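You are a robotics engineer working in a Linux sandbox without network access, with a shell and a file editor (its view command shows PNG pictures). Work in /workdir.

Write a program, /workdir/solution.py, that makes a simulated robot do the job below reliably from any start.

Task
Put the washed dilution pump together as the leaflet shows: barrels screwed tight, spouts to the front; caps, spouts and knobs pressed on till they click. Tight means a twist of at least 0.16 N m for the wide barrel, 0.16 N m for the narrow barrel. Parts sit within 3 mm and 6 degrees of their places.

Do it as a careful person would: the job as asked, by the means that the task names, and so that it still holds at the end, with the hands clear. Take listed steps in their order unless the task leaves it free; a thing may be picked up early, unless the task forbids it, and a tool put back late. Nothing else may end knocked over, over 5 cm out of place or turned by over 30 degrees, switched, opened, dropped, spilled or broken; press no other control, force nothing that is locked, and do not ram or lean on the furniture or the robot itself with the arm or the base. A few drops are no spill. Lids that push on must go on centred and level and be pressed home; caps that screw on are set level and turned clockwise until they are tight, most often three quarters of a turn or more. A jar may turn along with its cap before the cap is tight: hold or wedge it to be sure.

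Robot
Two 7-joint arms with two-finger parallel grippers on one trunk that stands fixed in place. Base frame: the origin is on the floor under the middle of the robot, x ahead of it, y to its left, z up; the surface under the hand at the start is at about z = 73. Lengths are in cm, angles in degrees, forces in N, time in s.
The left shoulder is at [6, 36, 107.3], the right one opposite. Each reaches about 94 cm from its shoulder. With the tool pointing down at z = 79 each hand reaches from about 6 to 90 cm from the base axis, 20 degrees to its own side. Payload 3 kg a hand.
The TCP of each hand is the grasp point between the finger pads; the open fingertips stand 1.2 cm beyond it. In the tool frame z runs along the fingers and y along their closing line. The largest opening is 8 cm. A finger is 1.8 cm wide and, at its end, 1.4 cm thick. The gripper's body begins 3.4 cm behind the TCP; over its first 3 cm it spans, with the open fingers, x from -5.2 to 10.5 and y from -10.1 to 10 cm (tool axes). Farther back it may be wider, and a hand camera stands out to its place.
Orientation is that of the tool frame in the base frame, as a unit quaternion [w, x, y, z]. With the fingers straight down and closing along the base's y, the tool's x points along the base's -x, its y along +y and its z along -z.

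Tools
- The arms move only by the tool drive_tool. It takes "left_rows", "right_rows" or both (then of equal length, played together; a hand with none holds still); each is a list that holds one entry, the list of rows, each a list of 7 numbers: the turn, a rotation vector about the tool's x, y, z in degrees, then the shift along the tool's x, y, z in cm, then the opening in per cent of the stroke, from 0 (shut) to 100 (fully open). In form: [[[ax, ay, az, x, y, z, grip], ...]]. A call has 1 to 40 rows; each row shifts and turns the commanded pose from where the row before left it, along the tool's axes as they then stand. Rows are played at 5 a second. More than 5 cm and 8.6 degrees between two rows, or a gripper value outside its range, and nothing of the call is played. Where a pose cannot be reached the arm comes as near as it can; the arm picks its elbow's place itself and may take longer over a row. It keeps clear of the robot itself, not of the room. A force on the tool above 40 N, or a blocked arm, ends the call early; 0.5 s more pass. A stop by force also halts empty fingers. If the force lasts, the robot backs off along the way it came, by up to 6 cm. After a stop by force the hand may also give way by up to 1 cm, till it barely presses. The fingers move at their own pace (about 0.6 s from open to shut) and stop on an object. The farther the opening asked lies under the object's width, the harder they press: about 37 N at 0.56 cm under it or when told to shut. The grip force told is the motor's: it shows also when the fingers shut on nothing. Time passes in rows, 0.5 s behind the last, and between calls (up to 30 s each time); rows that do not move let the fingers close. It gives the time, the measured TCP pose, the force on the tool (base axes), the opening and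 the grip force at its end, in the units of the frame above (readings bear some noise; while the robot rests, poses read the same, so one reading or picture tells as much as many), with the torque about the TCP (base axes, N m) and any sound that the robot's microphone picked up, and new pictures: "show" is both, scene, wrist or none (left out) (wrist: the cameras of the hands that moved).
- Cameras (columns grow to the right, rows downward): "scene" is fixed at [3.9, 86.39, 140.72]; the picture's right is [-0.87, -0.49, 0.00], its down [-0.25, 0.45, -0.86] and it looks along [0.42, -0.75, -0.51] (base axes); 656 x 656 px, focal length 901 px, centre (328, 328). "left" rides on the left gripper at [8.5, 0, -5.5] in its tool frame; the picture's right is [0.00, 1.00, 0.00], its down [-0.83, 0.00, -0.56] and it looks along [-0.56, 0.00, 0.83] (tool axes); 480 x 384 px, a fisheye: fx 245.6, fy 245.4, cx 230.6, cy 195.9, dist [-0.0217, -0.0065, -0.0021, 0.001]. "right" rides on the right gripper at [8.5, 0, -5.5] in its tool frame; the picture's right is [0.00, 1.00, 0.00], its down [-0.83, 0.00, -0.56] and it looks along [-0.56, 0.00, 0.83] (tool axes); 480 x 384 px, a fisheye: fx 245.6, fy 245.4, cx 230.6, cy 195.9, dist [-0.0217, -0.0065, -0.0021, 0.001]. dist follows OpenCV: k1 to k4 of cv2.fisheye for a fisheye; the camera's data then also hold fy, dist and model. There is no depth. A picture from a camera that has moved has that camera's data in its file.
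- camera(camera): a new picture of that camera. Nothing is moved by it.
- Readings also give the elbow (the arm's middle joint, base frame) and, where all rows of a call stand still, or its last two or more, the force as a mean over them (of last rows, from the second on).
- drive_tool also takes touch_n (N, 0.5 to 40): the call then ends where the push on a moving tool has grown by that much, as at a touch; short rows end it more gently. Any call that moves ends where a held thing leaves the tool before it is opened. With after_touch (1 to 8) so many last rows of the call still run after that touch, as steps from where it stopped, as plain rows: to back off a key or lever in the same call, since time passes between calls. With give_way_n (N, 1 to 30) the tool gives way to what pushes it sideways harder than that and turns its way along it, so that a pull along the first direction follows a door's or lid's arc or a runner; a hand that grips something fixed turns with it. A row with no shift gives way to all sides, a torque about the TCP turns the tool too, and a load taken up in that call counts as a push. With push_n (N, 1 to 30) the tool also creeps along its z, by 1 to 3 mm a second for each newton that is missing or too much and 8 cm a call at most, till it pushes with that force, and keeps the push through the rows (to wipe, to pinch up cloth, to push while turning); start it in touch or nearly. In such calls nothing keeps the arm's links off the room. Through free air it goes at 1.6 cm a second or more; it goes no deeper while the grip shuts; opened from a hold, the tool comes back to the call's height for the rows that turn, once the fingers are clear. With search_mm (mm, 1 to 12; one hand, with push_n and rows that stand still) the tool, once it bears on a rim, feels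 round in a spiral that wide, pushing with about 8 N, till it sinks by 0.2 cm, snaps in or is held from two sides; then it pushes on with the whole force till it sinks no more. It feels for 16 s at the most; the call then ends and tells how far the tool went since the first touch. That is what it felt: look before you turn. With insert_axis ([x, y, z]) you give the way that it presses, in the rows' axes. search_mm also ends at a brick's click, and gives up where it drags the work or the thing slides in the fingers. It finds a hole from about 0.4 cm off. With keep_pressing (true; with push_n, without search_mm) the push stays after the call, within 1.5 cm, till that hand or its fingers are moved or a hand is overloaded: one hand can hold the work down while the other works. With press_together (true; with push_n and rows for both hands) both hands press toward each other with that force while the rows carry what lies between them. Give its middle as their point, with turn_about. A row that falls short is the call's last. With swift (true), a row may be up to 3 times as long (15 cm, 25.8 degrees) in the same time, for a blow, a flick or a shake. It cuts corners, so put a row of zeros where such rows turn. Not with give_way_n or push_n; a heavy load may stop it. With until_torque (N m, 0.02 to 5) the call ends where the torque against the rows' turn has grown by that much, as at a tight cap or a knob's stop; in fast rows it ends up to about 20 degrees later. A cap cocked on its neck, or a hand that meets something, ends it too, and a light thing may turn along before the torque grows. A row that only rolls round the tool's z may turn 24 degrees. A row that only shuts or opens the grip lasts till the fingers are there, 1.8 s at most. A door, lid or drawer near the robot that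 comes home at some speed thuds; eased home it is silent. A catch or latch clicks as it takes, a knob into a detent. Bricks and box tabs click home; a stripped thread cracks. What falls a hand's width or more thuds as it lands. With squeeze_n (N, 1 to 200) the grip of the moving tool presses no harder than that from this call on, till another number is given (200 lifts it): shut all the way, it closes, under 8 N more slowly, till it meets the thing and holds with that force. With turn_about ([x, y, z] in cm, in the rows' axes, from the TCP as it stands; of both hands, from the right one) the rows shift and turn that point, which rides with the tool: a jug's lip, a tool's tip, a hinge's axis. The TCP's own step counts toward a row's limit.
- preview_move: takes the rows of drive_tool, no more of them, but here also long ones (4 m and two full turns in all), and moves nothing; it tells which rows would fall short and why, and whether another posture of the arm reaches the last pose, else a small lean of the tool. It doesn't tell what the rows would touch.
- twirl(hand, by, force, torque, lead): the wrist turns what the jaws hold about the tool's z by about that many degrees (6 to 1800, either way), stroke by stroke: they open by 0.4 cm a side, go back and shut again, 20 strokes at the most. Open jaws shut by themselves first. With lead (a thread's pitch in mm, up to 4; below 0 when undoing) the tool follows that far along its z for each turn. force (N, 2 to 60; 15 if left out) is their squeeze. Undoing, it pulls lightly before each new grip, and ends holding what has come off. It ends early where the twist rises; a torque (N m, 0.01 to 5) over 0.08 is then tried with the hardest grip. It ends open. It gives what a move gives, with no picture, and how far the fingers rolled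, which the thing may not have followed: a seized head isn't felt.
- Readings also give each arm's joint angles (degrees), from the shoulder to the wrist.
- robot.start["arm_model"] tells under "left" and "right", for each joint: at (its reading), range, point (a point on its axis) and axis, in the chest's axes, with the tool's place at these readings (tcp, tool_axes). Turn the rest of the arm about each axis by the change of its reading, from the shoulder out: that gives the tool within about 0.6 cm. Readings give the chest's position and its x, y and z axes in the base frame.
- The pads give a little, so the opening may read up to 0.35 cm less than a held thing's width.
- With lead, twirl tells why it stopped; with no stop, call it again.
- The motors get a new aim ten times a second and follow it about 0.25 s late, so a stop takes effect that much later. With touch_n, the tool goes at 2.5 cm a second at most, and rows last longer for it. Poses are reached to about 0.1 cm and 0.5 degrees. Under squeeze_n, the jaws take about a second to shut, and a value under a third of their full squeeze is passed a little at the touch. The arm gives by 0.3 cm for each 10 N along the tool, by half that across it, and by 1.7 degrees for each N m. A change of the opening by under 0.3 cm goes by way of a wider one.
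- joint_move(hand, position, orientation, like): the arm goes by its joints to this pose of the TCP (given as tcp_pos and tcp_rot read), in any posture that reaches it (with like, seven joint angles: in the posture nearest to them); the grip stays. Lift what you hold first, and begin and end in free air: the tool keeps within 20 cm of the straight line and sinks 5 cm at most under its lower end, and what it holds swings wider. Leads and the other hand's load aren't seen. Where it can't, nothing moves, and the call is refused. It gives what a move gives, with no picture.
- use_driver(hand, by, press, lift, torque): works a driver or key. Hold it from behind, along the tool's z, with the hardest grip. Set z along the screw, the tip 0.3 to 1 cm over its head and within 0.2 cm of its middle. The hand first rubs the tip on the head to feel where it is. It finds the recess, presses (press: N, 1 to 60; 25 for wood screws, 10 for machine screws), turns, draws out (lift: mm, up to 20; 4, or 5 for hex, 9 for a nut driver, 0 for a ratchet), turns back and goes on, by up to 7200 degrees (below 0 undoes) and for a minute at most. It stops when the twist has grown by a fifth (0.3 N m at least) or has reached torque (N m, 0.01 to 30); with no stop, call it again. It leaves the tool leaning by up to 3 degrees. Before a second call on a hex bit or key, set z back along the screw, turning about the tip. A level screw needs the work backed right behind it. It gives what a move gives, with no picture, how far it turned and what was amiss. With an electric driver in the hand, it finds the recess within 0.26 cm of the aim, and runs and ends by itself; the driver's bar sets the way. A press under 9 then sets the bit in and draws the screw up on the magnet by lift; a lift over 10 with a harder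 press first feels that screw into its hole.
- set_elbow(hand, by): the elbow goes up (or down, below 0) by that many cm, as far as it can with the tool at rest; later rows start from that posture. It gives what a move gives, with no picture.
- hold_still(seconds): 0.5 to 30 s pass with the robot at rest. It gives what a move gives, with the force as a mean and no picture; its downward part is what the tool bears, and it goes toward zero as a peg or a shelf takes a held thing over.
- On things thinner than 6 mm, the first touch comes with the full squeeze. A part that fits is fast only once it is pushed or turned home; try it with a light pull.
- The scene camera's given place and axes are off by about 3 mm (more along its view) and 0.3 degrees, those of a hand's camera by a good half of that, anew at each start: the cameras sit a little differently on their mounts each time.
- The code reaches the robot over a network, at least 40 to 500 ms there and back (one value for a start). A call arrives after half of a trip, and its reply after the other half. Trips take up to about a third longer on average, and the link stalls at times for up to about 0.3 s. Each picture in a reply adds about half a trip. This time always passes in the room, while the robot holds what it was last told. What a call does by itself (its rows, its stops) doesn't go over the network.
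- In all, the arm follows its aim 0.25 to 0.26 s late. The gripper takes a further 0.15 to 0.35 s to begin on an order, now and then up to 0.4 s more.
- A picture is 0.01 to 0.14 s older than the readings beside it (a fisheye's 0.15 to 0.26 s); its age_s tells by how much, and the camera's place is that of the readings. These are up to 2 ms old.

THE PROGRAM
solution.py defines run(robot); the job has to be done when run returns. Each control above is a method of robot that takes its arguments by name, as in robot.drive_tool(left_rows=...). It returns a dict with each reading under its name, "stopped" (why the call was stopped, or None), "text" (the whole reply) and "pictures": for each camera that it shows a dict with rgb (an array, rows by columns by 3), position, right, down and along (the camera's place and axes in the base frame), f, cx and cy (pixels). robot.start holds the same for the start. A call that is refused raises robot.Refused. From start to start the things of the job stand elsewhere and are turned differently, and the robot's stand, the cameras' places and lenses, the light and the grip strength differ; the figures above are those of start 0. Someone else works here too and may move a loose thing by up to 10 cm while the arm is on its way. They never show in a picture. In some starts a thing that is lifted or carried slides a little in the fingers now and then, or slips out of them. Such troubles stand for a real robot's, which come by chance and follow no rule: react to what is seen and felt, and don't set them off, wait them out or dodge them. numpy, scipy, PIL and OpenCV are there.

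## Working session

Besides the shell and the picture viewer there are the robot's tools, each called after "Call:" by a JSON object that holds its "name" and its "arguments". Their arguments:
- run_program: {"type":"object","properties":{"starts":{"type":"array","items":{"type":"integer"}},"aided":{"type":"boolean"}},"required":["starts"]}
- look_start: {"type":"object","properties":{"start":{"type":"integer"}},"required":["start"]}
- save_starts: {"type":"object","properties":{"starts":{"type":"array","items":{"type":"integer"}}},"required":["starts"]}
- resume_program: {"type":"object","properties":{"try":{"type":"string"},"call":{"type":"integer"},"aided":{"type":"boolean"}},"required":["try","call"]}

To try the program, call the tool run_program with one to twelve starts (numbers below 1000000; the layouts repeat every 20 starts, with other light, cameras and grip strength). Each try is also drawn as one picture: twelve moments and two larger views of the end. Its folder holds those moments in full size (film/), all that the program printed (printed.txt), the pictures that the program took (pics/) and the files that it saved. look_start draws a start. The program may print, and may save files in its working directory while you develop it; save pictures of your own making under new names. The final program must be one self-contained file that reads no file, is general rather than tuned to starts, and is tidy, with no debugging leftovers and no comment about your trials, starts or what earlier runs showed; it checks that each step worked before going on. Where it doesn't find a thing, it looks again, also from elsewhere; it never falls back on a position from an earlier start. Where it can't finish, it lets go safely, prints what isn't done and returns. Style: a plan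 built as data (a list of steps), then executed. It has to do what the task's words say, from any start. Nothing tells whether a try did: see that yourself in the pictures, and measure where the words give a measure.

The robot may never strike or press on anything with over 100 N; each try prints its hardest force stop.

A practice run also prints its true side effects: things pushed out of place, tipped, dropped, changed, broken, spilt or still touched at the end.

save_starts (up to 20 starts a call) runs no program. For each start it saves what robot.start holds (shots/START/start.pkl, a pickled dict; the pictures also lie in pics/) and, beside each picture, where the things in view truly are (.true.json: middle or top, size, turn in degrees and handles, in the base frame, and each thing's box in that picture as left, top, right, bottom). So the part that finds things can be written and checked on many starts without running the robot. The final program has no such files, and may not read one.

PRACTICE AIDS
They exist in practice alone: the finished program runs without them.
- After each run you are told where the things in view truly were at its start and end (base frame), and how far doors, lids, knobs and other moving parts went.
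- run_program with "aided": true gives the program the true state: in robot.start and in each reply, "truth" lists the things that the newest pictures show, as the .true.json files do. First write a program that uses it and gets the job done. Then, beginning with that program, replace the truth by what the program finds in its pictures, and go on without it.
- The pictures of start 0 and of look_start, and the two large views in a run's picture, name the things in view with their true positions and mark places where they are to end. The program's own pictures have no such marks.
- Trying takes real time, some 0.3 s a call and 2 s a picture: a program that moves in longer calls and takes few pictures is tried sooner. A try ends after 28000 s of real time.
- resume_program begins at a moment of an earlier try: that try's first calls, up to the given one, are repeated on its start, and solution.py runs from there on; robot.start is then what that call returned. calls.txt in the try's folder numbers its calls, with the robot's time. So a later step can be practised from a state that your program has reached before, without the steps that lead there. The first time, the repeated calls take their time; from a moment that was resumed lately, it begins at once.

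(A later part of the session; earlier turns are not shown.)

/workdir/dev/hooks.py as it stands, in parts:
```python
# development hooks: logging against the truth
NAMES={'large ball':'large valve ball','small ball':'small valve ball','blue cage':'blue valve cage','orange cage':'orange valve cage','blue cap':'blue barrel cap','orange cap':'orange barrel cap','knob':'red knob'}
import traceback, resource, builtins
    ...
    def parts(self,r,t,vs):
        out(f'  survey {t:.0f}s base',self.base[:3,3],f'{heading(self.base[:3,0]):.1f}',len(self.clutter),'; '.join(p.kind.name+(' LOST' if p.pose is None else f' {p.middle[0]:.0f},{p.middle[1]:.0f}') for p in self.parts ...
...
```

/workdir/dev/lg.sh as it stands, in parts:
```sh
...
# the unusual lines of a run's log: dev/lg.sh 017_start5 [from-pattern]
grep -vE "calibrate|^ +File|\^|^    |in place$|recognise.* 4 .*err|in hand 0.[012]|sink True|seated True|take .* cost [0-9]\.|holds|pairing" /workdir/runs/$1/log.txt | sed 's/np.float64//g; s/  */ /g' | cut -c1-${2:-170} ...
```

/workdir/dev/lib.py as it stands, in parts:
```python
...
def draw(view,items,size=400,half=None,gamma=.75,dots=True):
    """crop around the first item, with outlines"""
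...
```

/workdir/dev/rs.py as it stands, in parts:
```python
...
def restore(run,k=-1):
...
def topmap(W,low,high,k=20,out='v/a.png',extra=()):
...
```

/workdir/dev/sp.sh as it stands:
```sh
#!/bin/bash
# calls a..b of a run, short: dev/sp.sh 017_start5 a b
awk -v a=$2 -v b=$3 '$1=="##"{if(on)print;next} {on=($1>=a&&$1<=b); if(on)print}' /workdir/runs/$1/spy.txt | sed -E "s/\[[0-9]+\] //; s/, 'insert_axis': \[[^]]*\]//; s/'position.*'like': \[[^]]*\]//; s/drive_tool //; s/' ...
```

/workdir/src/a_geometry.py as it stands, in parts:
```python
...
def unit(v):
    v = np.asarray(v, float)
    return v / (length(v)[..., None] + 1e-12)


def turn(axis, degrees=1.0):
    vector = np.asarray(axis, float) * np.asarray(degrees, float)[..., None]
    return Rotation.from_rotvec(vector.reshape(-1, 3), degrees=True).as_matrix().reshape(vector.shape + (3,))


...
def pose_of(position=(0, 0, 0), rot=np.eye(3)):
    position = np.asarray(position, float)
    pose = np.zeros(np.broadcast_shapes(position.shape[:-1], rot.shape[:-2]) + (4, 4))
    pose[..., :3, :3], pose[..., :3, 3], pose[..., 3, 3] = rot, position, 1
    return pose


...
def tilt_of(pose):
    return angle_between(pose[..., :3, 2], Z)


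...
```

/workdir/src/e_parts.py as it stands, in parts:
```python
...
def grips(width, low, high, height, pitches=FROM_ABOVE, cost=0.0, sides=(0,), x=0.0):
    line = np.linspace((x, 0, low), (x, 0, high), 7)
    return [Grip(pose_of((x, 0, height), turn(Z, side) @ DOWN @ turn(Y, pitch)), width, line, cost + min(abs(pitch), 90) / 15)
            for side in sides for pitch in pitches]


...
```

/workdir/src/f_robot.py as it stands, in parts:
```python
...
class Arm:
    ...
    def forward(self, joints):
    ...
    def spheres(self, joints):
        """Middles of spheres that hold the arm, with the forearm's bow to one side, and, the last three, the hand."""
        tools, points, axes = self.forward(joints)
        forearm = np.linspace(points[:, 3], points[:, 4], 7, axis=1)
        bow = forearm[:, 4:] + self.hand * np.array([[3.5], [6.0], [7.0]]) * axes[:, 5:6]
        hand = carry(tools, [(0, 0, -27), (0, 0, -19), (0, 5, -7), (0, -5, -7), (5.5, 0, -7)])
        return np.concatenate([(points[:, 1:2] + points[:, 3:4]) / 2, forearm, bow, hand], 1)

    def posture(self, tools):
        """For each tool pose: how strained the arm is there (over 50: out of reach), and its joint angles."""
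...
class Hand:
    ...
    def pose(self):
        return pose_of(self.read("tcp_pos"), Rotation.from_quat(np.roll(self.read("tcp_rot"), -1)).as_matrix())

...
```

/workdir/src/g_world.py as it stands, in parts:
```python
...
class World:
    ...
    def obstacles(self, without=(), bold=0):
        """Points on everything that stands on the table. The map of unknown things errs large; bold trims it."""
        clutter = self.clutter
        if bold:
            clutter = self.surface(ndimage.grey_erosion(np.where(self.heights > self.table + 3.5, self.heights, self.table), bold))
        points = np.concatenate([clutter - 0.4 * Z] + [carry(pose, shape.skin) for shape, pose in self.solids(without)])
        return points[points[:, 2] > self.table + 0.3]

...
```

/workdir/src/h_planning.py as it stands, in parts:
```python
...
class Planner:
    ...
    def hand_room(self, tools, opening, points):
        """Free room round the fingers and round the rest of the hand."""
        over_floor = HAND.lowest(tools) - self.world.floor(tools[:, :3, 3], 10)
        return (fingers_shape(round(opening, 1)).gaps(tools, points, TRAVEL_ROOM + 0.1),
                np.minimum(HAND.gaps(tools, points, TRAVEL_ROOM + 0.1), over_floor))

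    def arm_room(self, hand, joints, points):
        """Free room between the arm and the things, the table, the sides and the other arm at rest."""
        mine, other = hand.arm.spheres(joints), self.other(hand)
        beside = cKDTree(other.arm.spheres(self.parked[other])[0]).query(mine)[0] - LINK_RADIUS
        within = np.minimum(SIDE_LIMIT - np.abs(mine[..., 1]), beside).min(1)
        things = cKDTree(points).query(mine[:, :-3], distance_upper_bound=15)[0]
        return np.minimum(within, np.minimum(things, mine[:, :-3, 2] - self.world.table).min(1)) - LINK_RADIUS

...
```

```bash
cd /workdir; for r in runs/018_start*; do echo $r $(grep -v '^##' $r/spy.txt | tail -1 | cut -d' ' -f1-3) $(stat -c %y $r/spy.txt | cut -c12-19) $(tail -1 $r/log.txt); done; grep -c slipped runs/01[4-8]*/log.txt | tr '\n' ' '; echo; grep slipped runs/01[4-8]*/log.txt; dev/sp.sh 018_start4 217 229; dev/sp.sh 018_start8 274 283; dev/sp.sh 018_start0 68 77
```

```text
runs/018_start0 707 t2082.0 [3884] 00:35:35 [707 t2082] cpu 205 MB 459
runs/018_start1 724 t2142.1 [4389] 00:43:49 [724 t2142] cpu 191 MB 458
runs/018_start10 760 t2387.2 [4913] 00:51:48 [760 t2387] cpu 181 MB 468
runs/018_start17 141 t680.8 [1302] 23:51:44 [141 t681] cpu 500 MB 324
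runs/018_start4 259 t777.1 [1290] 23:51:34 [259 t777] cpu 247 MB 368
runs/018_start7 384 t1257.8 [2135] 00:05:36 [384 t1258] cpu 143 MB 391
runs/018_start8 431 t1483.8 [2388] 00:10:35 [431 t1484] cpu 387 MB 432
runs/018_start9 317 t984.1 [1795] 00:00:44 [317 t984] cpu 116 MB 367
runs/014_start1/log.txt:0 runs/014_start10/log.txt:0 runs/014_start11/log.txt:0 runs/014_start12/log.txt:0 runs/014_start3/log.txt:0 runs/014_start4/log.txt:0 runs/014_start6/log.txt:0 runs/014_start7/log.txt:0 runs/015_start13/log.txt:0 runs/015_start15/log.txt:0 runs/015_start16/log.txt:0 runs/015_start17/log.txt:0 runs/015_start18/log.txt:0 runs/015_start19/log.txt:0 runs/016_start0/log.txt:0 runs/016_start2/log.txt:0 runs/016_start5/log.txt:0 runs/016_start9/log.txt:0 runs/017_start0/log.txt:0 runs/017_start12/log.txt:0 runs/017_start14/log.txt:0 runs/017_start5/log.txt:0 runs/017_start6/log.txt:0 runs/017_start7/log.txt:1 runs/017_start8/log.txt:2 runs/017_start9/log.txt:0 runs/018_start0/log.txt:2 runs/018_start1/log.txt:0 runs/018_start10/log.txt:0 runs/018_start17/log.txt:0 runs/018_start4/log.txt:1 runs/018_start7/log.txt:3 runs/018_start8/log.txt:1 runs/018_start9/log.txt:0 
runs/017_start7/log.txt:[247 t902]   the spout slipped from the fingers
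runs/017_start8/log.txt:[206 t608]   the narrow barrel slipped from the fingers
runs/017_start8/log.txt:[237 t771]   the wide plunger slipped from the fingers
runs/018_start0/log.txt:[76 t219]   the blue cage slipped from the fingers
runs/018_start0/log.txt:[705 t2078]   the knob slipped from the fingers
runs/018_start4/log.txt:[227 t592]   the orange cage slipped from the fingers
runs/018_start7/log.txt:[125 t445]   the narrow barrel slipped from the fingers
runs/018_start7/log.txt:[138 t486]   the narrow barrel slipped from the fingers
runs/018_start7/log.txt:[207 t765]   the blue cap slipped from the fingers
runs/018_start8/log.txt:[281 t933]   the spout slipped from the fingers
217 t565.4 {n: 1,show: wrist} r [40.92,-27.02,84.55] F[-0.4,0.2,-0.2] T[-0.04,0.02,0.03] o3.36 g0.1 
## recognise orange cage 4 1.6s [(58,right),(59,right)] (at [ 40.35 -27.87 74.09] err [-0.05 0.03 0.09] tilt 70/68,(0.64))
## take right cost 9.9 tilt 10 yaw -16 pitch 60 w 1.2 [ 38.75 -27.83 74.66]
218 t570.3 joint_move {} r [38.4,-27.8,79.1] F[0.0,-0.3,-0.3] T[0.02,-0.02,0.01] o3.36 g0.0 
219 t571.5 {n: 2,show: wrist} r [38.41,-27.79,79.1] F[-0.3,0.4,0.3] T[-0.03,-0.02,-0.01] o2.46 g0.0 
220 t574.6 {n: 12,touch_n: 4} r [38.62,-27.82,74.65] F[-0.3,-0.1,0.5] T[0.03,0.01,-0.03] o2.46 g0.0 
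221 t575.9 {n: 3,touch_n: 4.0} r [38.78,-27.79,74.6] F[-0.7,0.1,0.5] T[-0.01,-0.01,0.03] o2.46 g0.1 
222 t577.0 {n: 1} r [38.78,-27.8,74.6] F[-0.2,0.1,-0.7] T[0.01,-0.01,-0.01] o1.17 g27.6 
223 t579.1 {n: 7} r [38.91,-27.7,77.58] F[-0.5,0.2,-0.3] T[0.0,0.0,-0.02] o1.17 g27.0 
224 t583.4 {n: 9} r [38.94,-27.95,93.47] F[-0.8,-0.8,0.0] T[0.03,0.02,-0.02] o1.17 g27.0 
225 t587.6 joint_move {} r [53.38,-12.99,82.29] F[1.3,-1.1,0.1] T[0.0,0.0,-0.05] o0.0 g21.1 stopped (right hand): the held thing left the tool
226 t589.0 {n: 2} r [53.26,-12.91,82.27] F[0.1,0.1,0.0] T[0.01,-0.01,0.02] o2.48 g0.1 
227 t592.0 {n: 12} r [54.92,-12.83,88.42] F[0.4,-0.2,0.5] T[-0.03,0.0,-0.02] o2.48 g0.1 
## the orange cage slipped from the fingers
228 t594.5 joint_move {} r [47.72,-16.24,109.54] F[-0.8,0.6,0.1] T[-0.01,-0.01,0.03] o2.48 g0.0 
229 t595.4 {n: 1,show: wrist} r [47.73,-16.21,109.55] F[-0.6,-1.1,0.3] T[0.02,-0.02,-0.02] o2.48 g0.0 
274 t907.6 {n: 1,show: wrist} l [59.07,28.23,87.39] F[0.0,0.3,-0.6] T[0.01,-0.01,-0.01] o6.7 g0.0 
## recognise spout 4 5.1s [(81,left),(82,left)] (at [60.12 26.38 77.15] err [ 0.02 0.08 -0.05] tilt 5/5,(0.66))
## holds 4.2s 86
## take left cost 2.5 tilt 26 yaw -72 pitch 22 w 0.5 [60.23 25.01 79.89]
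275 t919.5 joint_move {} l [60.12,25.88,84.69] F[-0.2,0.0,0.0] T[-0.04,0.01,-0.05] o6.7 g0.1 
276 t921.3 {n: 2,show: wrist} l [60.1,25.87,84.7] F[0.5,0.2,0.1] T[-0.03,0.0,-0.03] o1.75 g0.0 
277 t925.2 {n: 15,touch_n: 4} l [60.19,24.96,79.87] F[0.9,0.2,0.6] T[-0.04,0.01,0.01] o1.75 g0.1 
278 t926.4 {n: 1} l [60.17,24.96,79.87] F[-0.3,-0.9,0.6] T[0.0,0.04,0.01] o0.54 g31.0 
279 t928.8 {n: 7} l [60.22,24.97,82.92] F[-0.7,0.7,0.9] T[0.03,0.01,0.0] o0.0 g24.2 stopped in row 7 (left hand): the held thing left the tool
280 t930.2 {n: 2} l [60.22,24.97,82.92] F[-0.6,0.1,0.3] T[0.03,0.01,0.02] o1.81 g0.1 
281 t933.3 {n: 12} l [60.05,25.82,89.72] F[-0.5,-0.3,0.0] T[0.02,-0.02,0.01] o1.81 g0.1 
## the spout slipped from the fingers
282 t935.3 joint_move {} l [66.37,29.97,94.62] F[-0.1,-0.3,-0.2] T[0.0,-0.03,0.02] o1.81 g0.1 
283 t936.1 {n: 1,show: wrist} l [66.36,29.95,94.64] F[0.1,-0.7,-0.6] T[-0.01,-0.01,0.01] o1.81 g0.1 
68 t202.9 joint_move {} r [41.24,8.93,79.7] F[0.3,0.4,1.1] T[0.01,0.02,0.02] o2.49 g0.0 
69 t204.1 {n: 2,show: wrist} r [41.24,8.93,79.71] F[-0.6,-0.5,-0.5] T[-0.01,0.0,0.01] o2.49 g0.1 
70 t207.6 {n: 12,touch_n: 4} r [41.08,8.88,76.21] F[0.6,0.3,0.4] T[0.04,0.01,0.01] o2.49 g0.0 
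71 t208.9 {n: 3,touch_n: 4.0} r [41.19,8.98,76.13] F[1.1,-0.3,0.0] T[0.0,-0.04,0.0] o2.49 g0.1 
72 t210.3 {n: 1} r [41.19,8.98,76.13] F[-0.2,-0.1,0.7] T[0.0,0.01,-0.02] o1.19 g37.5 
73 t212.5 {n: 7} r [41.29,8.84,79.08] F[-0.2,0.6,1.1] T[0.01,-0.03,-0.04] o1.19 g36.9 
74 t214.6 joint_move {} r [54.65,-2.62,86.59] F[-0.4,-0.2,-0.8] T[0.01,0.04,-0.02] o0.0 g28.0 stopped (right hand): the held thing left the tool
75 t216.2 {n: 2} r [54.64,-2.61,86.59] F[-0.1,1.0,-0.9] T[0.0,-0.01,0.0] o2.48 g0.0 
76 t219.4 {n: 12} r [54.7,-2.69,93.6] F[-0.1,0.1,0.1] T[-0.04,-0.01,0.0] o2.48 g0.0 
## the blue cage slipped from the fingers
77 t221.0 joint_move {} r [48.45,-6.14,92.1] F[0.5,1.0,-0.5] T[-0.01,0.0,0.01] o2.48 g0.0 
```

```bash
cd /workdir; cat > t2.py <<'P'
from dev.rs import *
F,W,P,S,V,states,R=restore('018_start8')
ims=[]
for i in range(81,92):
    t=[t for t in S[i]['truth'] or [] if t['name']=='spout' and t['centre'][1]>10]
    for h in S[i]['pictures']:
      if t:
        v=V([(i,h)])[0]; print(i,t[0]); ims.append(draw(v,[(KNOB,pose_of(np.array(t[0]['centre'])-Z))],400,half=70,dots=False))
ims=(ims+[ims[0]*0]*9)[:9]
im=np.vstack([np.hstack(ims[i:i+3]) for i in range(0,9,3)]); cv2.imwrite('v/a.png',im)
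P
OMP_NUM_THREADS=1 python3 t2.py | cut -c1-200;  grep -E "spout" runs/018_start8/log.txt | sed 's/np.float64//g; s/  */ /g' | cut -c1-150 | awk -F'[][ ]' '$2>=280 && $2<=325'
```

```text
81 {'name': 'spout', 'centre': [60.1, 26.3, 77.2], 'size': [1.5, 5.3, 6.6], 'yaw': -174.0, 'tilt': 5, 'foot_top_z': [73.7, 80.7]}
82 {'name': 'spout', 'centre': [60.1, 26.3, 77.2], 'size': [1.5, 5.3, 6.6], 'yaw': -174.0, 'tilt': 5, 'foot_top_z': [73.7, 80.7]}
83 {'name': 'spout', 'centre': [60.1, 26.3, 77.2], 'size': [1.5, 5.3, 6.6], 'yaw': -174.0, 'tilt': 5, 'foot_top_z': [73.7, 80.7]}
84 {'name': 'spout', 'centre': [60.0, 27.6, 75.4], 'size': [1.5, 5.3, 6.6], 'yaw': -175.0, 'tilt': 56, 'foot_top_z': [71.4, 79.5]}
85 {'name': 'spout', 'centre': [60.0, 27.6, 75.4], 'size': [1.5, 5.3, 6.6], 'yaw': -175.0, 'tilt': 56, 'foot_top_z': [71.4, 79.5]}
86 {'name': 'spout', 'centre': [60.0, 27.6, 75.4], 'size': [1.5, 5.3, 6.6], 'yaw': -175.0, 'tilt': 56, 'foot_top_z': [71.4, 79.5]}
87 {'name': 'spout', 'centre': [60.0, 27.6, 75.4], 'size': [1.5, 5.3, 6.6], 'yaw': -175.0, 'tilt': 56, 'foot_top_z': [71.4, 79.5]}
88 {'name': 'spout', 'centre': [60.0, 27.6, 75.4], 'size': [1.5, 5.3, 6.6], 'yaw': -175.0, 'tilt': 56, 'foot_top_z': [71.4, 79.5]}
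89 {'name': 'spout', 'centre': [60.0, 27.6, 75.4], 'size': [1.5, 5.3, 6.6], 'yaw': -175.0, 'tilt': 56, 'foot_top_z': [71.4, 79.5]}
90 {'name': 'spout', 'centre': [60.0, 27.6, 75.4], 'size': [1.5, 5.3, 6.6], 'yaw': -175.0, 'tilt': 56, 'foot_top_z': [71.4, 79.5]}
91 {'name': 'spout', 'centre': [60.0, 27.6, 75.4], 'size': [1.5, 5.3, 6.6], 'yaw': -175.0, 'tilt': 56, 'foot_top_z': [71.4, 79.5]}
[281 t933] the spout slipped from the fingers
[285 t940] recognise spout 4 4.8s [(84, 'left'), (85, 'left')] NO
[285 t940] recognise spout 18 4.6s [(84, 'left'), (85, 'left')] NO
[287 t954] recognise spout 4 4.9s [(85, 'left'), (86, 'left')] ('at [62.5 26.63 76. ] err [ 2.5 -0.97 0.6 ] tilt 86/56', (0.37))
[289 t965] recognise spout 4 4.9s [(86, 'left'), (87, 'left')] NO
[289 t965] recognise spout 18 4.6s [(86, 'left'), (87, 'left')] NO
[289 t965] the spout is not where it was
[293 t984] recognise spout 4 5.2s [(88, 'left'), (89, 'left')] ('at [ 77.7 -10.48 77.02] err [ 0.1 -0.58 -0.08] tilt 1/8', (0.43))
[296 t1001] the spout has been moved
[300 t1008] recognise spout 4 5.3s [(91, 'right'), (92, 'right')] ('at [77.49 -9.92 77.12] err [-0.11 -0.02 0.02] tilt 7/8', (0.56))
[314 t1049] spout: in place
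[322 t1075] survey 16s base [52.9 -6.93 73.01] -0.0 6814 spout 88,-32; handle bar 72,-25; knob 49,10; knob 81,-20
```

View /workdir/v/a.png

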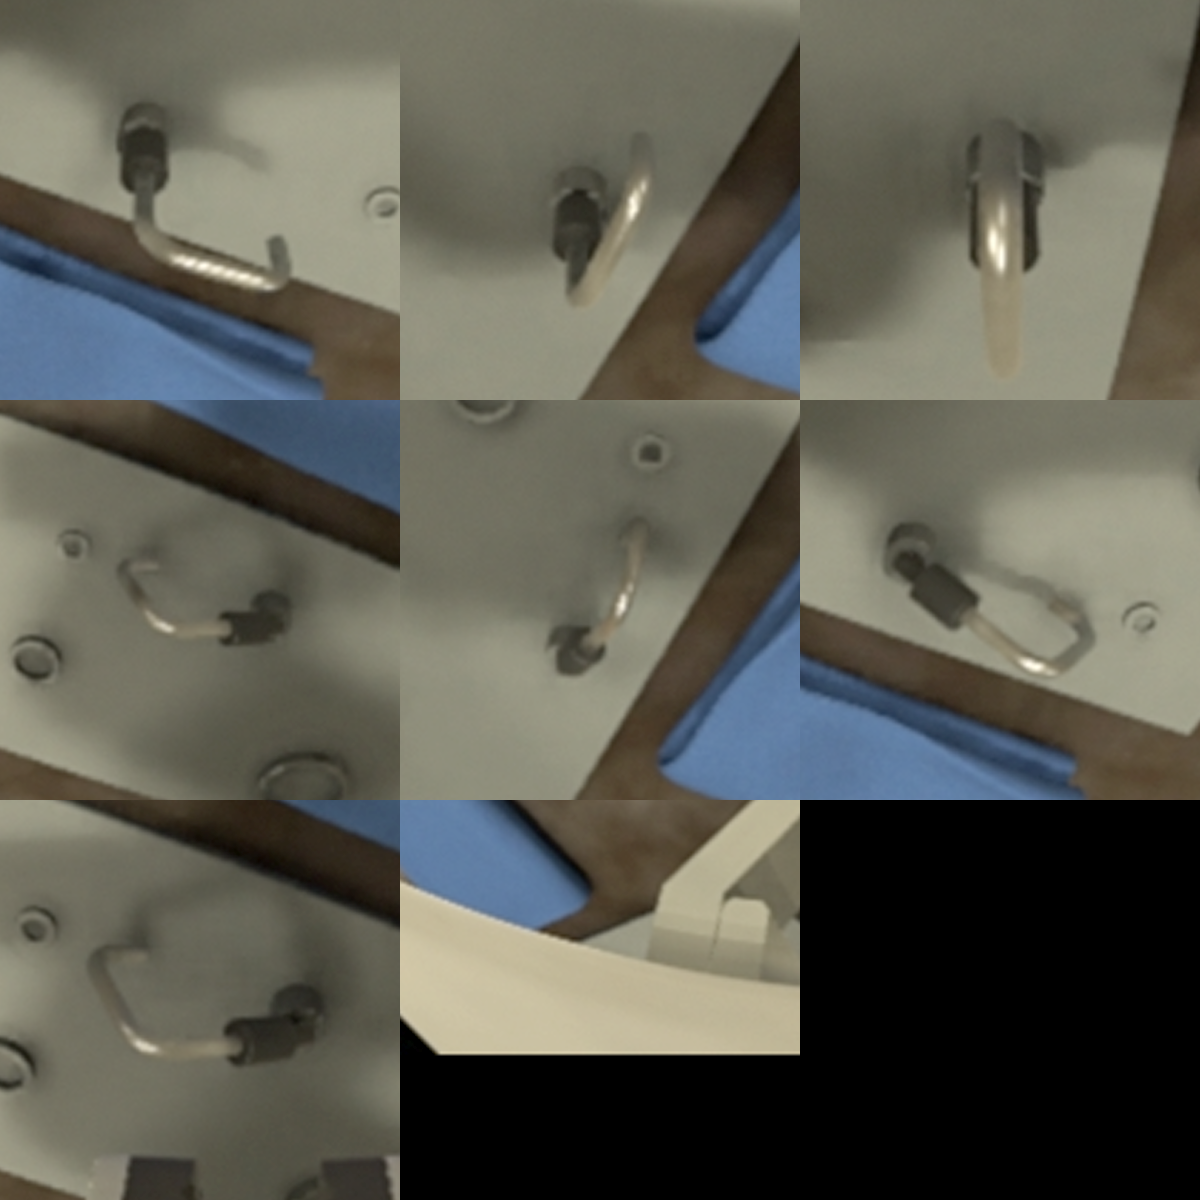

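```bash
cd /workdir; cat > t2.py <<'P'
from dev.rs import *
ims=[]
for run,n in (('018_start4',8),('018_start17',4)):
  F,W,P,S,V,states,R=restore(run)
  for r in [r for r in R if r[0]=='recognise' and r[1]=='orange cage' and r[5] is not None][:n]:
    vs=V(r[2]); t=[t for t in S[r[2][-1][0]]['truth'] if t['name']=='orange valve cage'][0]
    for v in vs:
        im=draw(v,[(ORANGE_CAGE.shape,r[5])],200,half=24,dots=False); cv2.putText(im,f"{t['tilt']}/{tilt_of(r[5]):.0f} {unit(v.eye-r[5][:3,3])@r[5][:3,2]:.1f}",(3,15),0,.5,(255,255,255)); ims.append(im)
im=np.vstack([np.hstack(ims[i:i+6]) for i in range(0,len(ims)-5,6)]); cv2.imwrite('v/a.png',im)
P
OMP_NUM_THREADS=1 python3 t2.py | cut -c1-250
```

```text
(no output)
```

View /workdir/v/a.png

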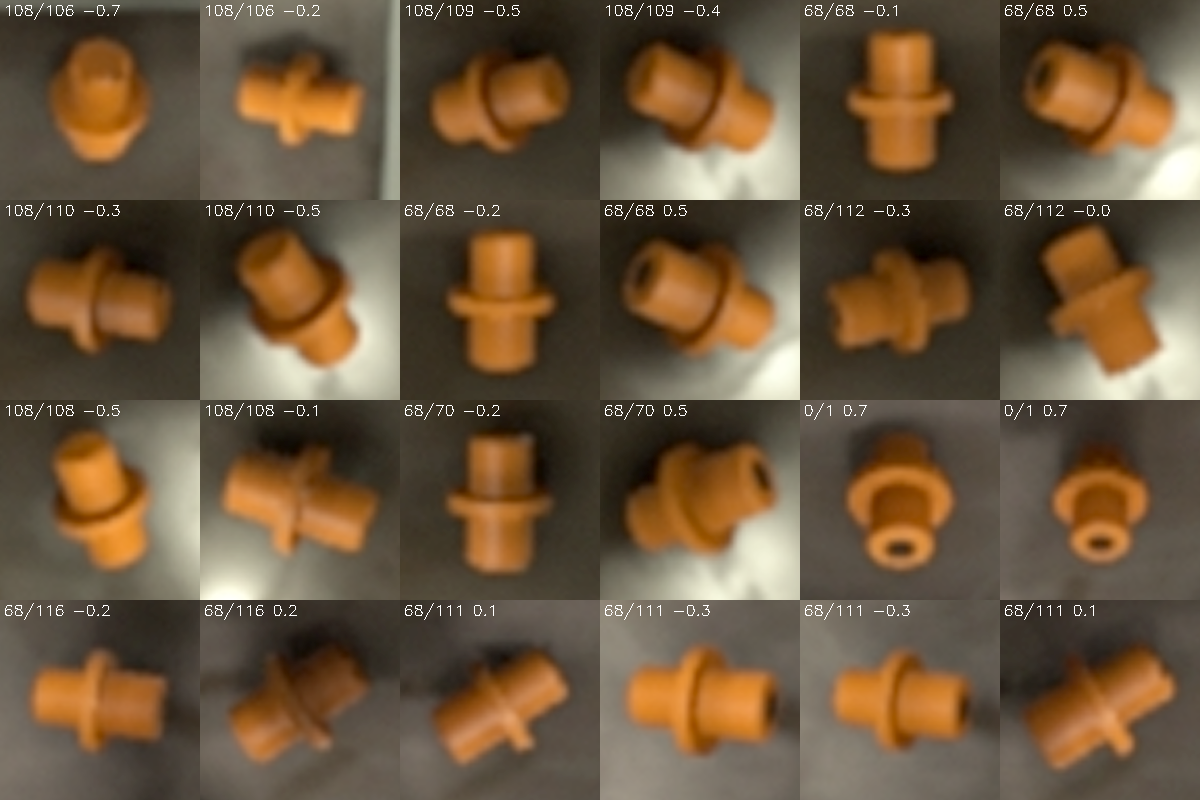

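```bash
cd /workdir; dev/sp.sh 018_start17 84 97; cat > t2.py <<'P'
from dev.rs import *
F,W,P,S,V,states,R=restore('018_start17',3)
ims=[]
for i in range(28,34):
    for h in S[i]['pictures']: ims.append(S[i]['pictures'][h]['rgb'][...,::-1])
im=np.vstack([np.hstack(ims[i:i+3]) for i in range(0,6,3)]); cv2.imwrite('v/a.png',im)
topmap(W,(72,-8),(100,30),24,'v/b.png')
P
OMP_NUM_THREADS=1 python3 t2.py | cut -c1-250
```

```text
84 t240.1 {n: 2} l [64.58,-2.51,81.01] F[-0.1,-0.4,0.1] T[-0.02,0.02,0.02] o2.51 g0.0 
85 t243.2 {n: 12,show: wrist} l [65.1,-2.63,88.02] F[-0.2,0.6,-0.2] T[0.0,0.02,0.03] o2.51 g0.1 
## seated True [(29,left)] 0.83 at [64.61 -2.6 79.41] err [ 0.01 -0.1 0.01] tilt 0/0
## blue cage: in place
86 t245.1 joint_move {} l [84.24,9.84,85.04] F[-1.1,0.4,0.8] T[0.03,0.03,0.03] o2.51 g0.2 
87 t245.9 {n: 1,show: wrist} l [84.26,9.86,85.0] F[-1.1,0.4,0.1] T[0.0,-0.02,0.01] o2.51 g0.0 
88 t248.8 joint_move {} l [86.37,17.03,86.88] F[-0.9,-0.1,-0.2] T[-0.02,0.0,0.0] o2.51 g0.0 
89 t249.6 {n: 1,show: wrist} l [86.35,17.02,86.83] F[-0.3,0.6,0.6] T[0.01,0.0,0.01] o2.51 g0.0 
## recognise orange cage 4 0.9s [(30,left),(31,left)] (at [90.47 9.85 74.43] err [-0.03 -0.05 0.13] tilt 1/0,(0.82))
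## pairing 0.0s inf False
## pairing 0.0s inf False
## holds 4.4s 1
## pairing 0.0s 60.4 True
## pairing 0.0s 46.4 False
## take left cost 55.0 tilt 31 yaw -200 pitch 30 w 1.2 [88.48 8.03 75.89]
90 t260.0 joint_move {} l [87.67,8.66,79.97] F[-0.4,0.0,0.3] T[0.04,0.03,0.02] o2.51 g0.0 
91 t261.8 {n: 2,show: wrist} l [87.66,8.63,79.96] F[0.5,0.5,-0.2] T[0.01,0.0,-0.03] o7.82 g0.0 
92 t265.2 {n: 13,touch_n: 4} l [88.48,8.07,75.89] F[0.5,-0.2,0.6] T[-0.01,-0.01,0.01] o7.82 g0.1 
93 t266.9 {n: 1} l [88.49,8.09,75.84] F[0.3,0.1,0.2] T[0.02,-0.03,-0.01] o0.0 g16.3 
94 t268.3 {n: 1} l [88.5,8.09,75.86] F[1.4,-0.4,-0.6] T[-0.04,0.03,0.03] o7.8 g0.1 
95 t270.1 {n: 6} l [87.54,8.78,78.61] F[-0.5,1.2,-0.1] T[0.03,0.02,0.01] o7.8 g0.0 
## the fingers did not get the orange cage
96 t272.5 joint_move {} l [86.49,9.88,86.15] F[-0.4,0.1,0.6] T[0.0,0.0,0.02] o7.8 g0.0 
97 t273.3 {n: 1,show: wrist} l [86.49,9.85,86.13] F[0.4,-0.1,1.1] T[0.02,0.0,0.02] o7.8 g0.0 
```

View /workdir/v/a.png

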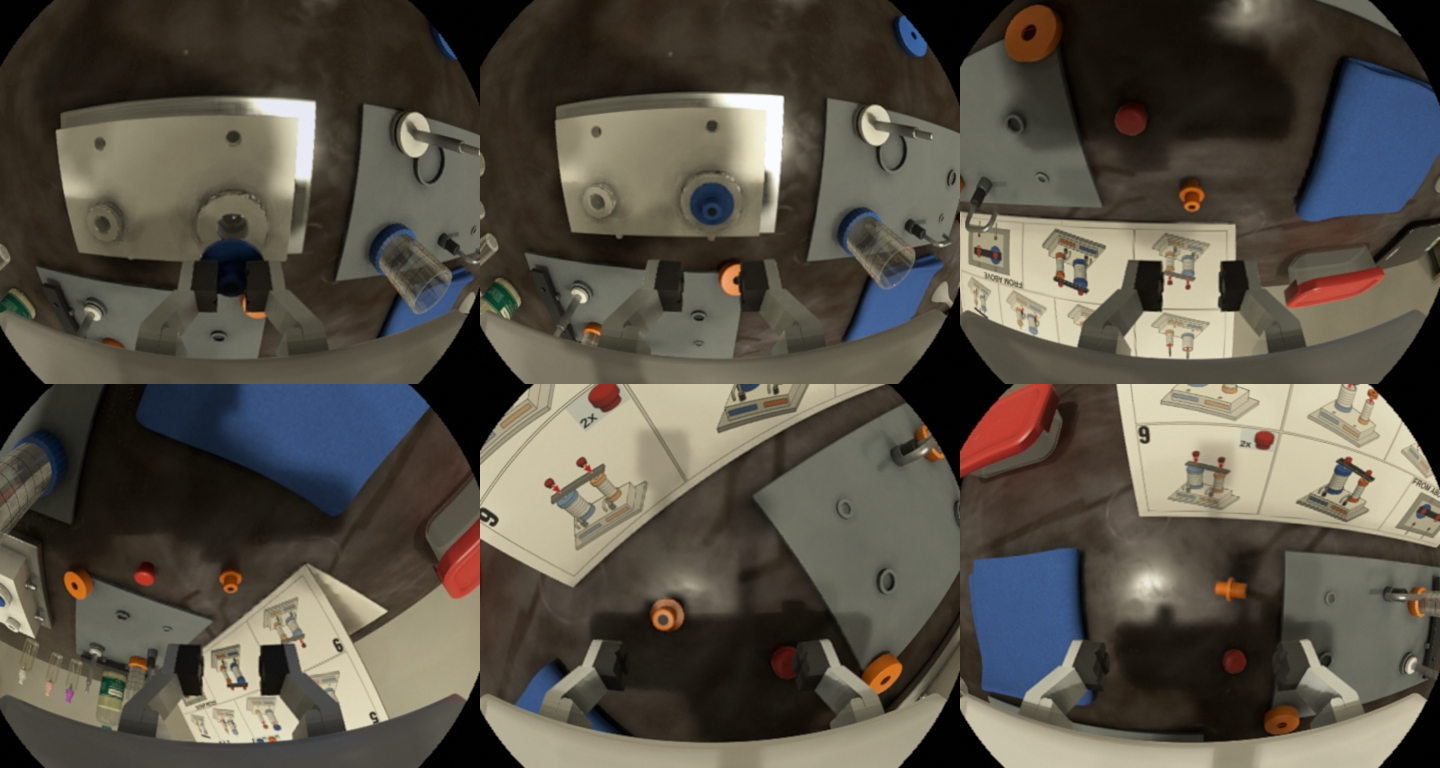

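View /workdir/v/b.png

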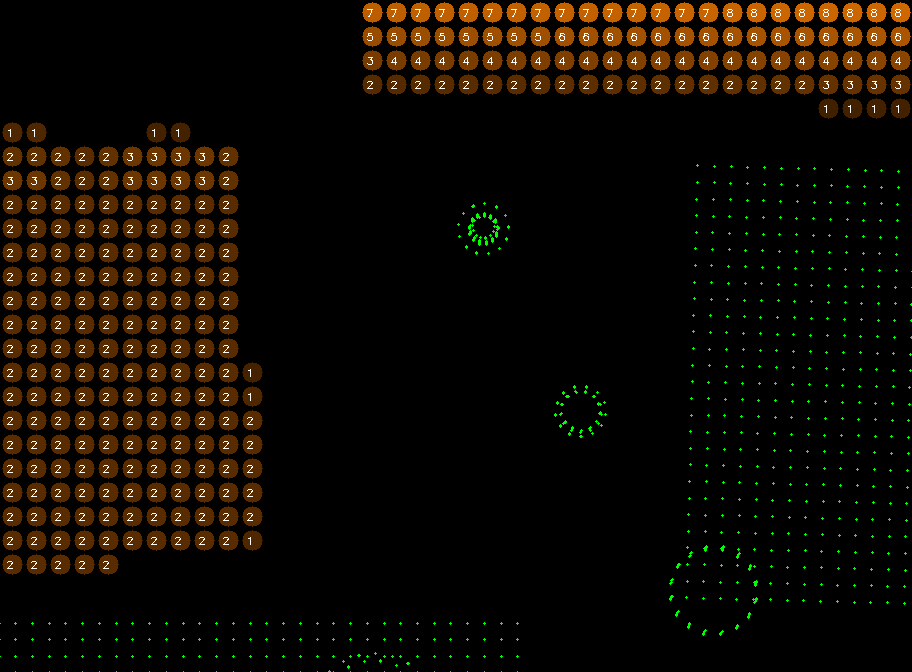

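```bash
cd /workdir; cat > t2.py <<'P'
from dev.rs import *
F,W,P,S,V,states,R=restore('018_start17',3)
p=W.parts[3]; print(p.middle,tilt_of(p.pose))
pts=W.obstacles([p]); 
for hand in F.hands: print(hand.side,hand.arm.low,hand.arm.high,hand.arm.mid_yaw)
for g in p.kind.grips[:9]:
    tools=p.pose@pose_of(rot=turn(Z,np.array(ROUND)))@g.tool
    f,b=P.hand_room(tools,g.opening,pts)
    for hand in F.hands:
        st,j=hand.arm.posture(tools); ar=P.arm_room(hand,j,pts)
        for k in np.flatnonzero(st<90): print(hand.side,f'pitch {180-tilt_of(g.tool):.0f} yaw {hand.arm.yaw(tools[k]):.0f} strain {st[k]:.1f} f {f[k]:.1f} b {b[k]:.1f} arm {ar[k]:.1f}',j[k].round())
P
OMP_NUM_THREADS=1 python3 t2.py | cut -c1-250
```

```text
[90.48  9.85 74.38] 2.9300732402765854
left [-164.  -99. -164.    6. -164.  -33. -209.] [164.  99. 164. 174. 164. 179. 119.] -45.914069218013196
right [-164.  -99. -164.    6. -164.  -33. -209.] [164.  99. 164. 174. 164. 179. 119.] 45.02415664636645
left pitch 30 yaw -181 strain 67.5 f 2.6 b 2.6 arm -0.1 [  17.   90.   -0.   27.   -1.   30. -180.]
left pitch 30 yaw -1 strain 67.5 f 2.6 b -0.6 arm -0.1 [17. 90. -0. 27. -1. 30.  0.]
left pitch 45 yaw -165 strain 3.1 f 2.6 b 1.4 arm -4.5 [  26.   87.  -21.   43.   -9.    7. -142.]
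left pitch 45 yaw -150 strain 4.9 f 2.6 b 0.7 arm -4.0 [  27.   89.  -25.   36.  -21.   21. -115.]
left pitch 45 yaw -196 strain 7.4 f 2.6 b 1.4 arm -4.5 [   4.   89.   29.   42.  -15.    8. -205.]
left pitch 45 yaw -181 strain 3.2 f 2.6 b 1.4 arm -5.2 [  17.   86.   -0.   43.   -1.    3. -180.]
left pitch 45 yaw -31 strain 4.8 f 2.6 b -3.3 arm -1.5 [  7.  89.  25.  36.  20.  21. -65.]
left pitch 45 yaw -16 strain 3.1 f 2.6 b -3.4 arm -3.9 [  9.  86.  20.  43.   7.   7. -38.]
left pitch 45 yaw -1 strain 3.2 f 2.6 b -3.4 arm -5.2 [17. 86. -0. 43. -1.  3.  0.]
left pitch 45 yaw 15 strain 3.1 f 2.6 b -3.4 arm -4.5 [ 26.  87. -21.  43.  -9.   7.  38.]
left pitch 45 yaw 30 strain 4.9 f 2.6 b -3.4 arm -4.0 [ 27.  89. -25.  36. -21.  21.  65.]
left pitch 60 yaw -150 strain 6.6 f 2.6 b -0.4 arm -6.2 [ 38.  95. -55.  41. -18.  11. -90.]
left pitch 60 yaw -32 strain 6.4 f 2.6 b -5.8 arm -3.3 [ -3.  95.  54.  41.  17.  11. -90.]
left pitch 60 yaw 30 strain 6.6 f 2.6 b -5.9 arm -6.2 [ 38.  95. -55.  41. -18.  11.  90.]
```

```bash
cd /workdir; cat > t2.py <<'P'
from dev.rs import *
F,W,P,S,V,states,R=restore('018_start17',3)
p=W.parts[3]; pts=W.obstacles([p]); hand=F.hands[0]
j=np.array([[17.,86,0,43,-1,3,-180]]); sp=hand.arm.spheres(j)[0]; d,i=cKDTree(pts).query(sp)
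for a,b,c in zip(sp,d,pts[i]): print(a,round(b,1),c)
print(hand.arm.forward(j)[1][0])
topmap(W,(20,-62),(108,62),9,'v/b.png')
P
OMP_NUM_THREADS=1 python3 t2.py | cut -c1-250
```

```text
[ 21.36  31.31 104.29] 10.0 [ 29.5  36.5 101.6]
[ 36.71  26.6  101.27] 11.5 [30.5 35.5 97.6]
[42.29 24.9  98.31] 15.9 [30.5 35.5 97.6]
[47.87 23.19 95.35] 18.3 [57.91 13.88 83.28]
[53.46 21.48 92.39] 12.7 [58.03 13.96 83.28]
[59.04 19.77 89.44] 8.5 [58.17 13.97 83.28]
[64.62 18.06 86.48] 5.9 [68.15 15.9  82.33]
[70.2  16.35 83.52] 1.3 [69.95 16.8  82.33]
[57.98 16.44 89.39] 6.6 [58.17 13.97 83.28]
[62.8  12.35 86.39] 5.5 [58.38 13.54 83.28]
[68.08  9.69 83.42] 2.9 [68.81 12.3  82.32]
[71.31 15.85 94.27] 12.0 [71.81 16.04 82.33]
[77.   14.11 88.92] 8.0 [72.45 14.13 82.33]
[84.01  6.75 80.82] 5.9 [83.49  6.39 74.94]
[87.04 16.28 80.96] 7.6 [87.5 20.5 74.6]
[89.02 10.34 84.98] 11.7 [99.5  10.5  79.75]
[[  6.01  36.01 107.3 ]
 [  6.01  36.01 107.3 ]
 [ 36.16  26.78 109.5 ]
 [ 36.71  26.6  101.27]
 [ 70.2   16.35  83.52]
 [ 70.2   16.35  83.52]
 [ 83.4   12.16  82.9 ]]
```

View /workdir/v/b.png

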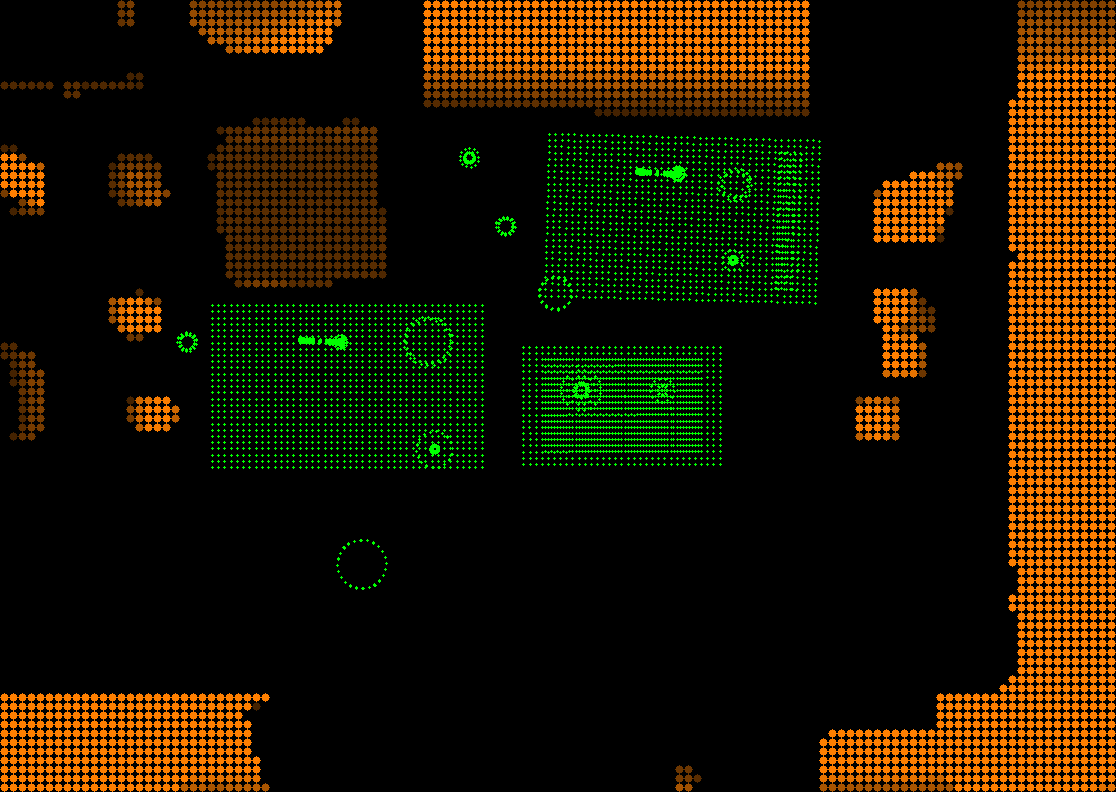

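View /workdir/runs/018_start17/film.png

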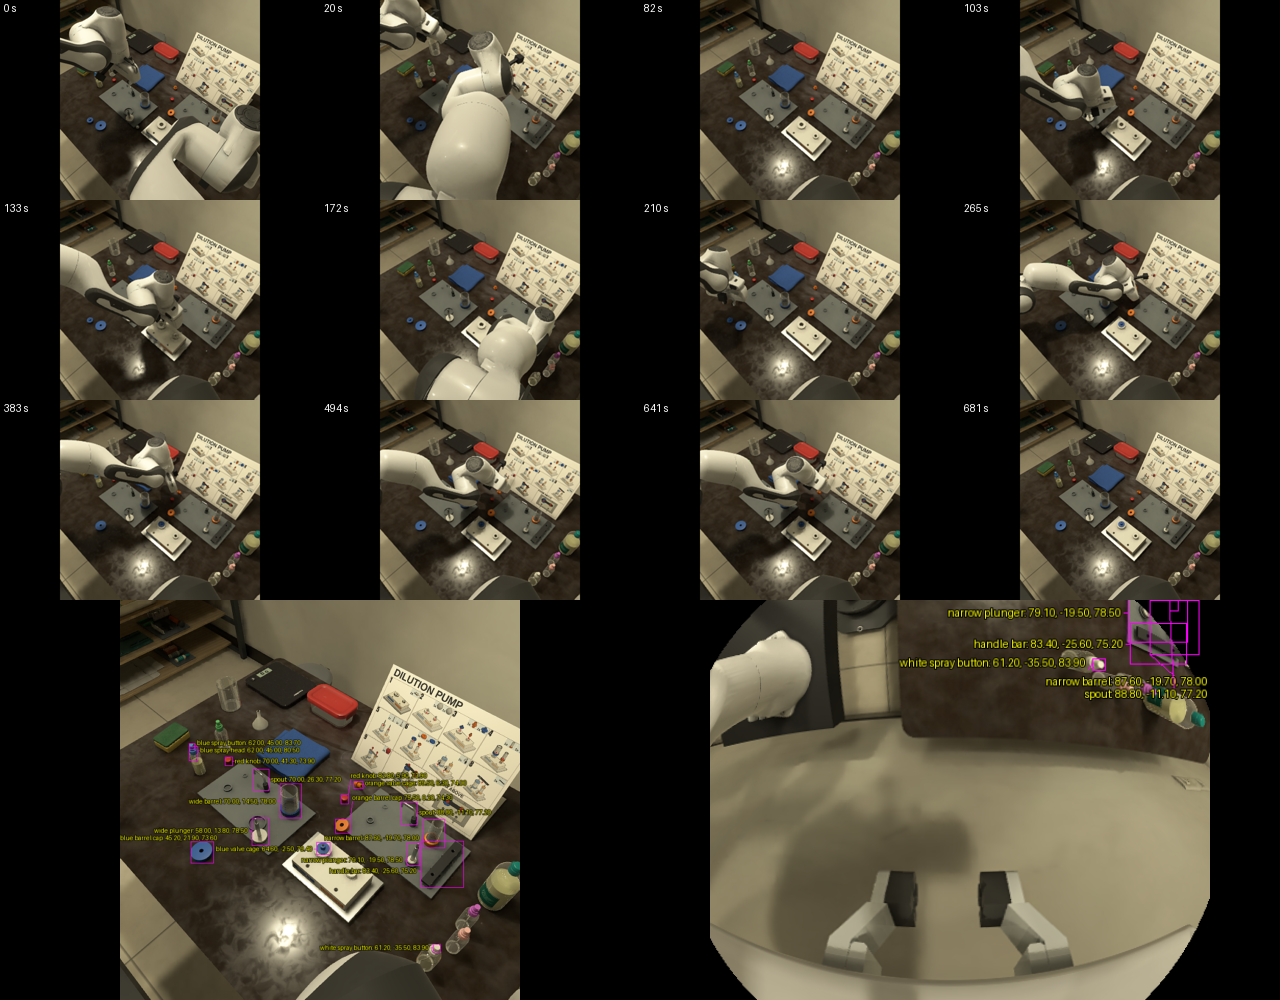

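```bash
cd /workdir; cat src/a_geometry.py; cp -r src /tmp/src_bak3
```

```text
import functools
import itertools
import re
from dataclasses import dataclass, field, replace

import cv2
import numpy as np
from scipy import ndimage
from scipy.spatial import ConvexHull, cKDTree
from scipy.spatial.transform import Rotation


# ----------------------------------------------------------------------------- poses (4 x 4, cm, degrees)

X, Y, Z = np.eye(3)


def length(v):
    return np.linalg.norm(v, axis=-1)


def unit(v):
    v = np.asarray(v, float)
    return v / (length(v)[..., None] + 1e-12)


def turn(axis, degrees=1.0):
    vector = np.asarray(axis, float) * np.asarray(degrees, float)[..., None]
    return Rotation.from_rotvec(vector.reshape(-1, 3), degrees=True).as_matrix().reshape(vector.shape + (3,))


def turn_vector(rot):
    return Rotation.from_matrix(rot).as_rotvec(degrees=True)


def angle_between(a, b):
    return np.degrees(np.arccos(np.clip(np.sum(unit(a) * unit(b), -1), -1, 1)))


def swing(a, b):
    """The smallest rotation that takes direction a to direction b."""
    return turn(unit(np.cross(a, np.asarray(b) + (1e-7, 2e-7, 0))), angle_between(a, b))


def bearing(degrees):
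    radians = np.radians(degrees)
    return np.stack([np.cos(radians), np.sin(radians), 0 * radians], -1)


def heading(v):
    return np.degrees(np.arctan2(v[..., 1], v[..., 0]))


def wrap(degrees):
    return (degrees + 180) % 360 - 180


def pose_of(position=(0, 0, 0), rot=np.eye(3)):
    position = np.asarray(position, float)
    pose = np.zeros(np.broadcast_shapes(position.shape[:-1], rot.shape[:-2]) + (4, 4))
    pose[..., :3, :3], pose[..., :3, 3], pose[..., 3, 3] = rot, position, 1
    return pose


def inverse(pose):
    back = np.swapaxes(pose[..., :3, :3], -1, -2)
    return pose_of(-(back @ pose[..., :3, 3:])[..., 0], back)


def carry(pose, points):
    """Points moved by a pose, or by each of several poses."""
    points = np.asarray(points, float)
    origin = pose[..., :3, 3]
    return points @ np.swapaxes(pose[..., :3, :3], -1, -2) + (origin[..., None, :] if points.ndim > 1 else origin)


def shifted(pose, by):
    return pose_of(pose[..., :3, 3] + by, pose[..., :3, :3])


def turned(pose, rot, about):
    return pose_of(about + rot @ (pose[:3, 3] - about), rot @ pose[:3, :3])


def tilt_of(pose):
    return angle_between(pose[..., :3, 2], Z)


def steps_between(a, b, pitch):
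    """Middles of equal steps of about this pitch from a to b."""
    count = max(1, round(abs(b - a) / pitch))
    return a + (np.arange(count) + 0.5) / count * (b - a)


def grid(*axes):
    return np.stack(np.meshgrid(*axes, indexing="ij"), -1).reshape(-1, len(axes))


def ramp(value, low, high):
    return np.clip((value - low) / (high - low), 0, 1)
```

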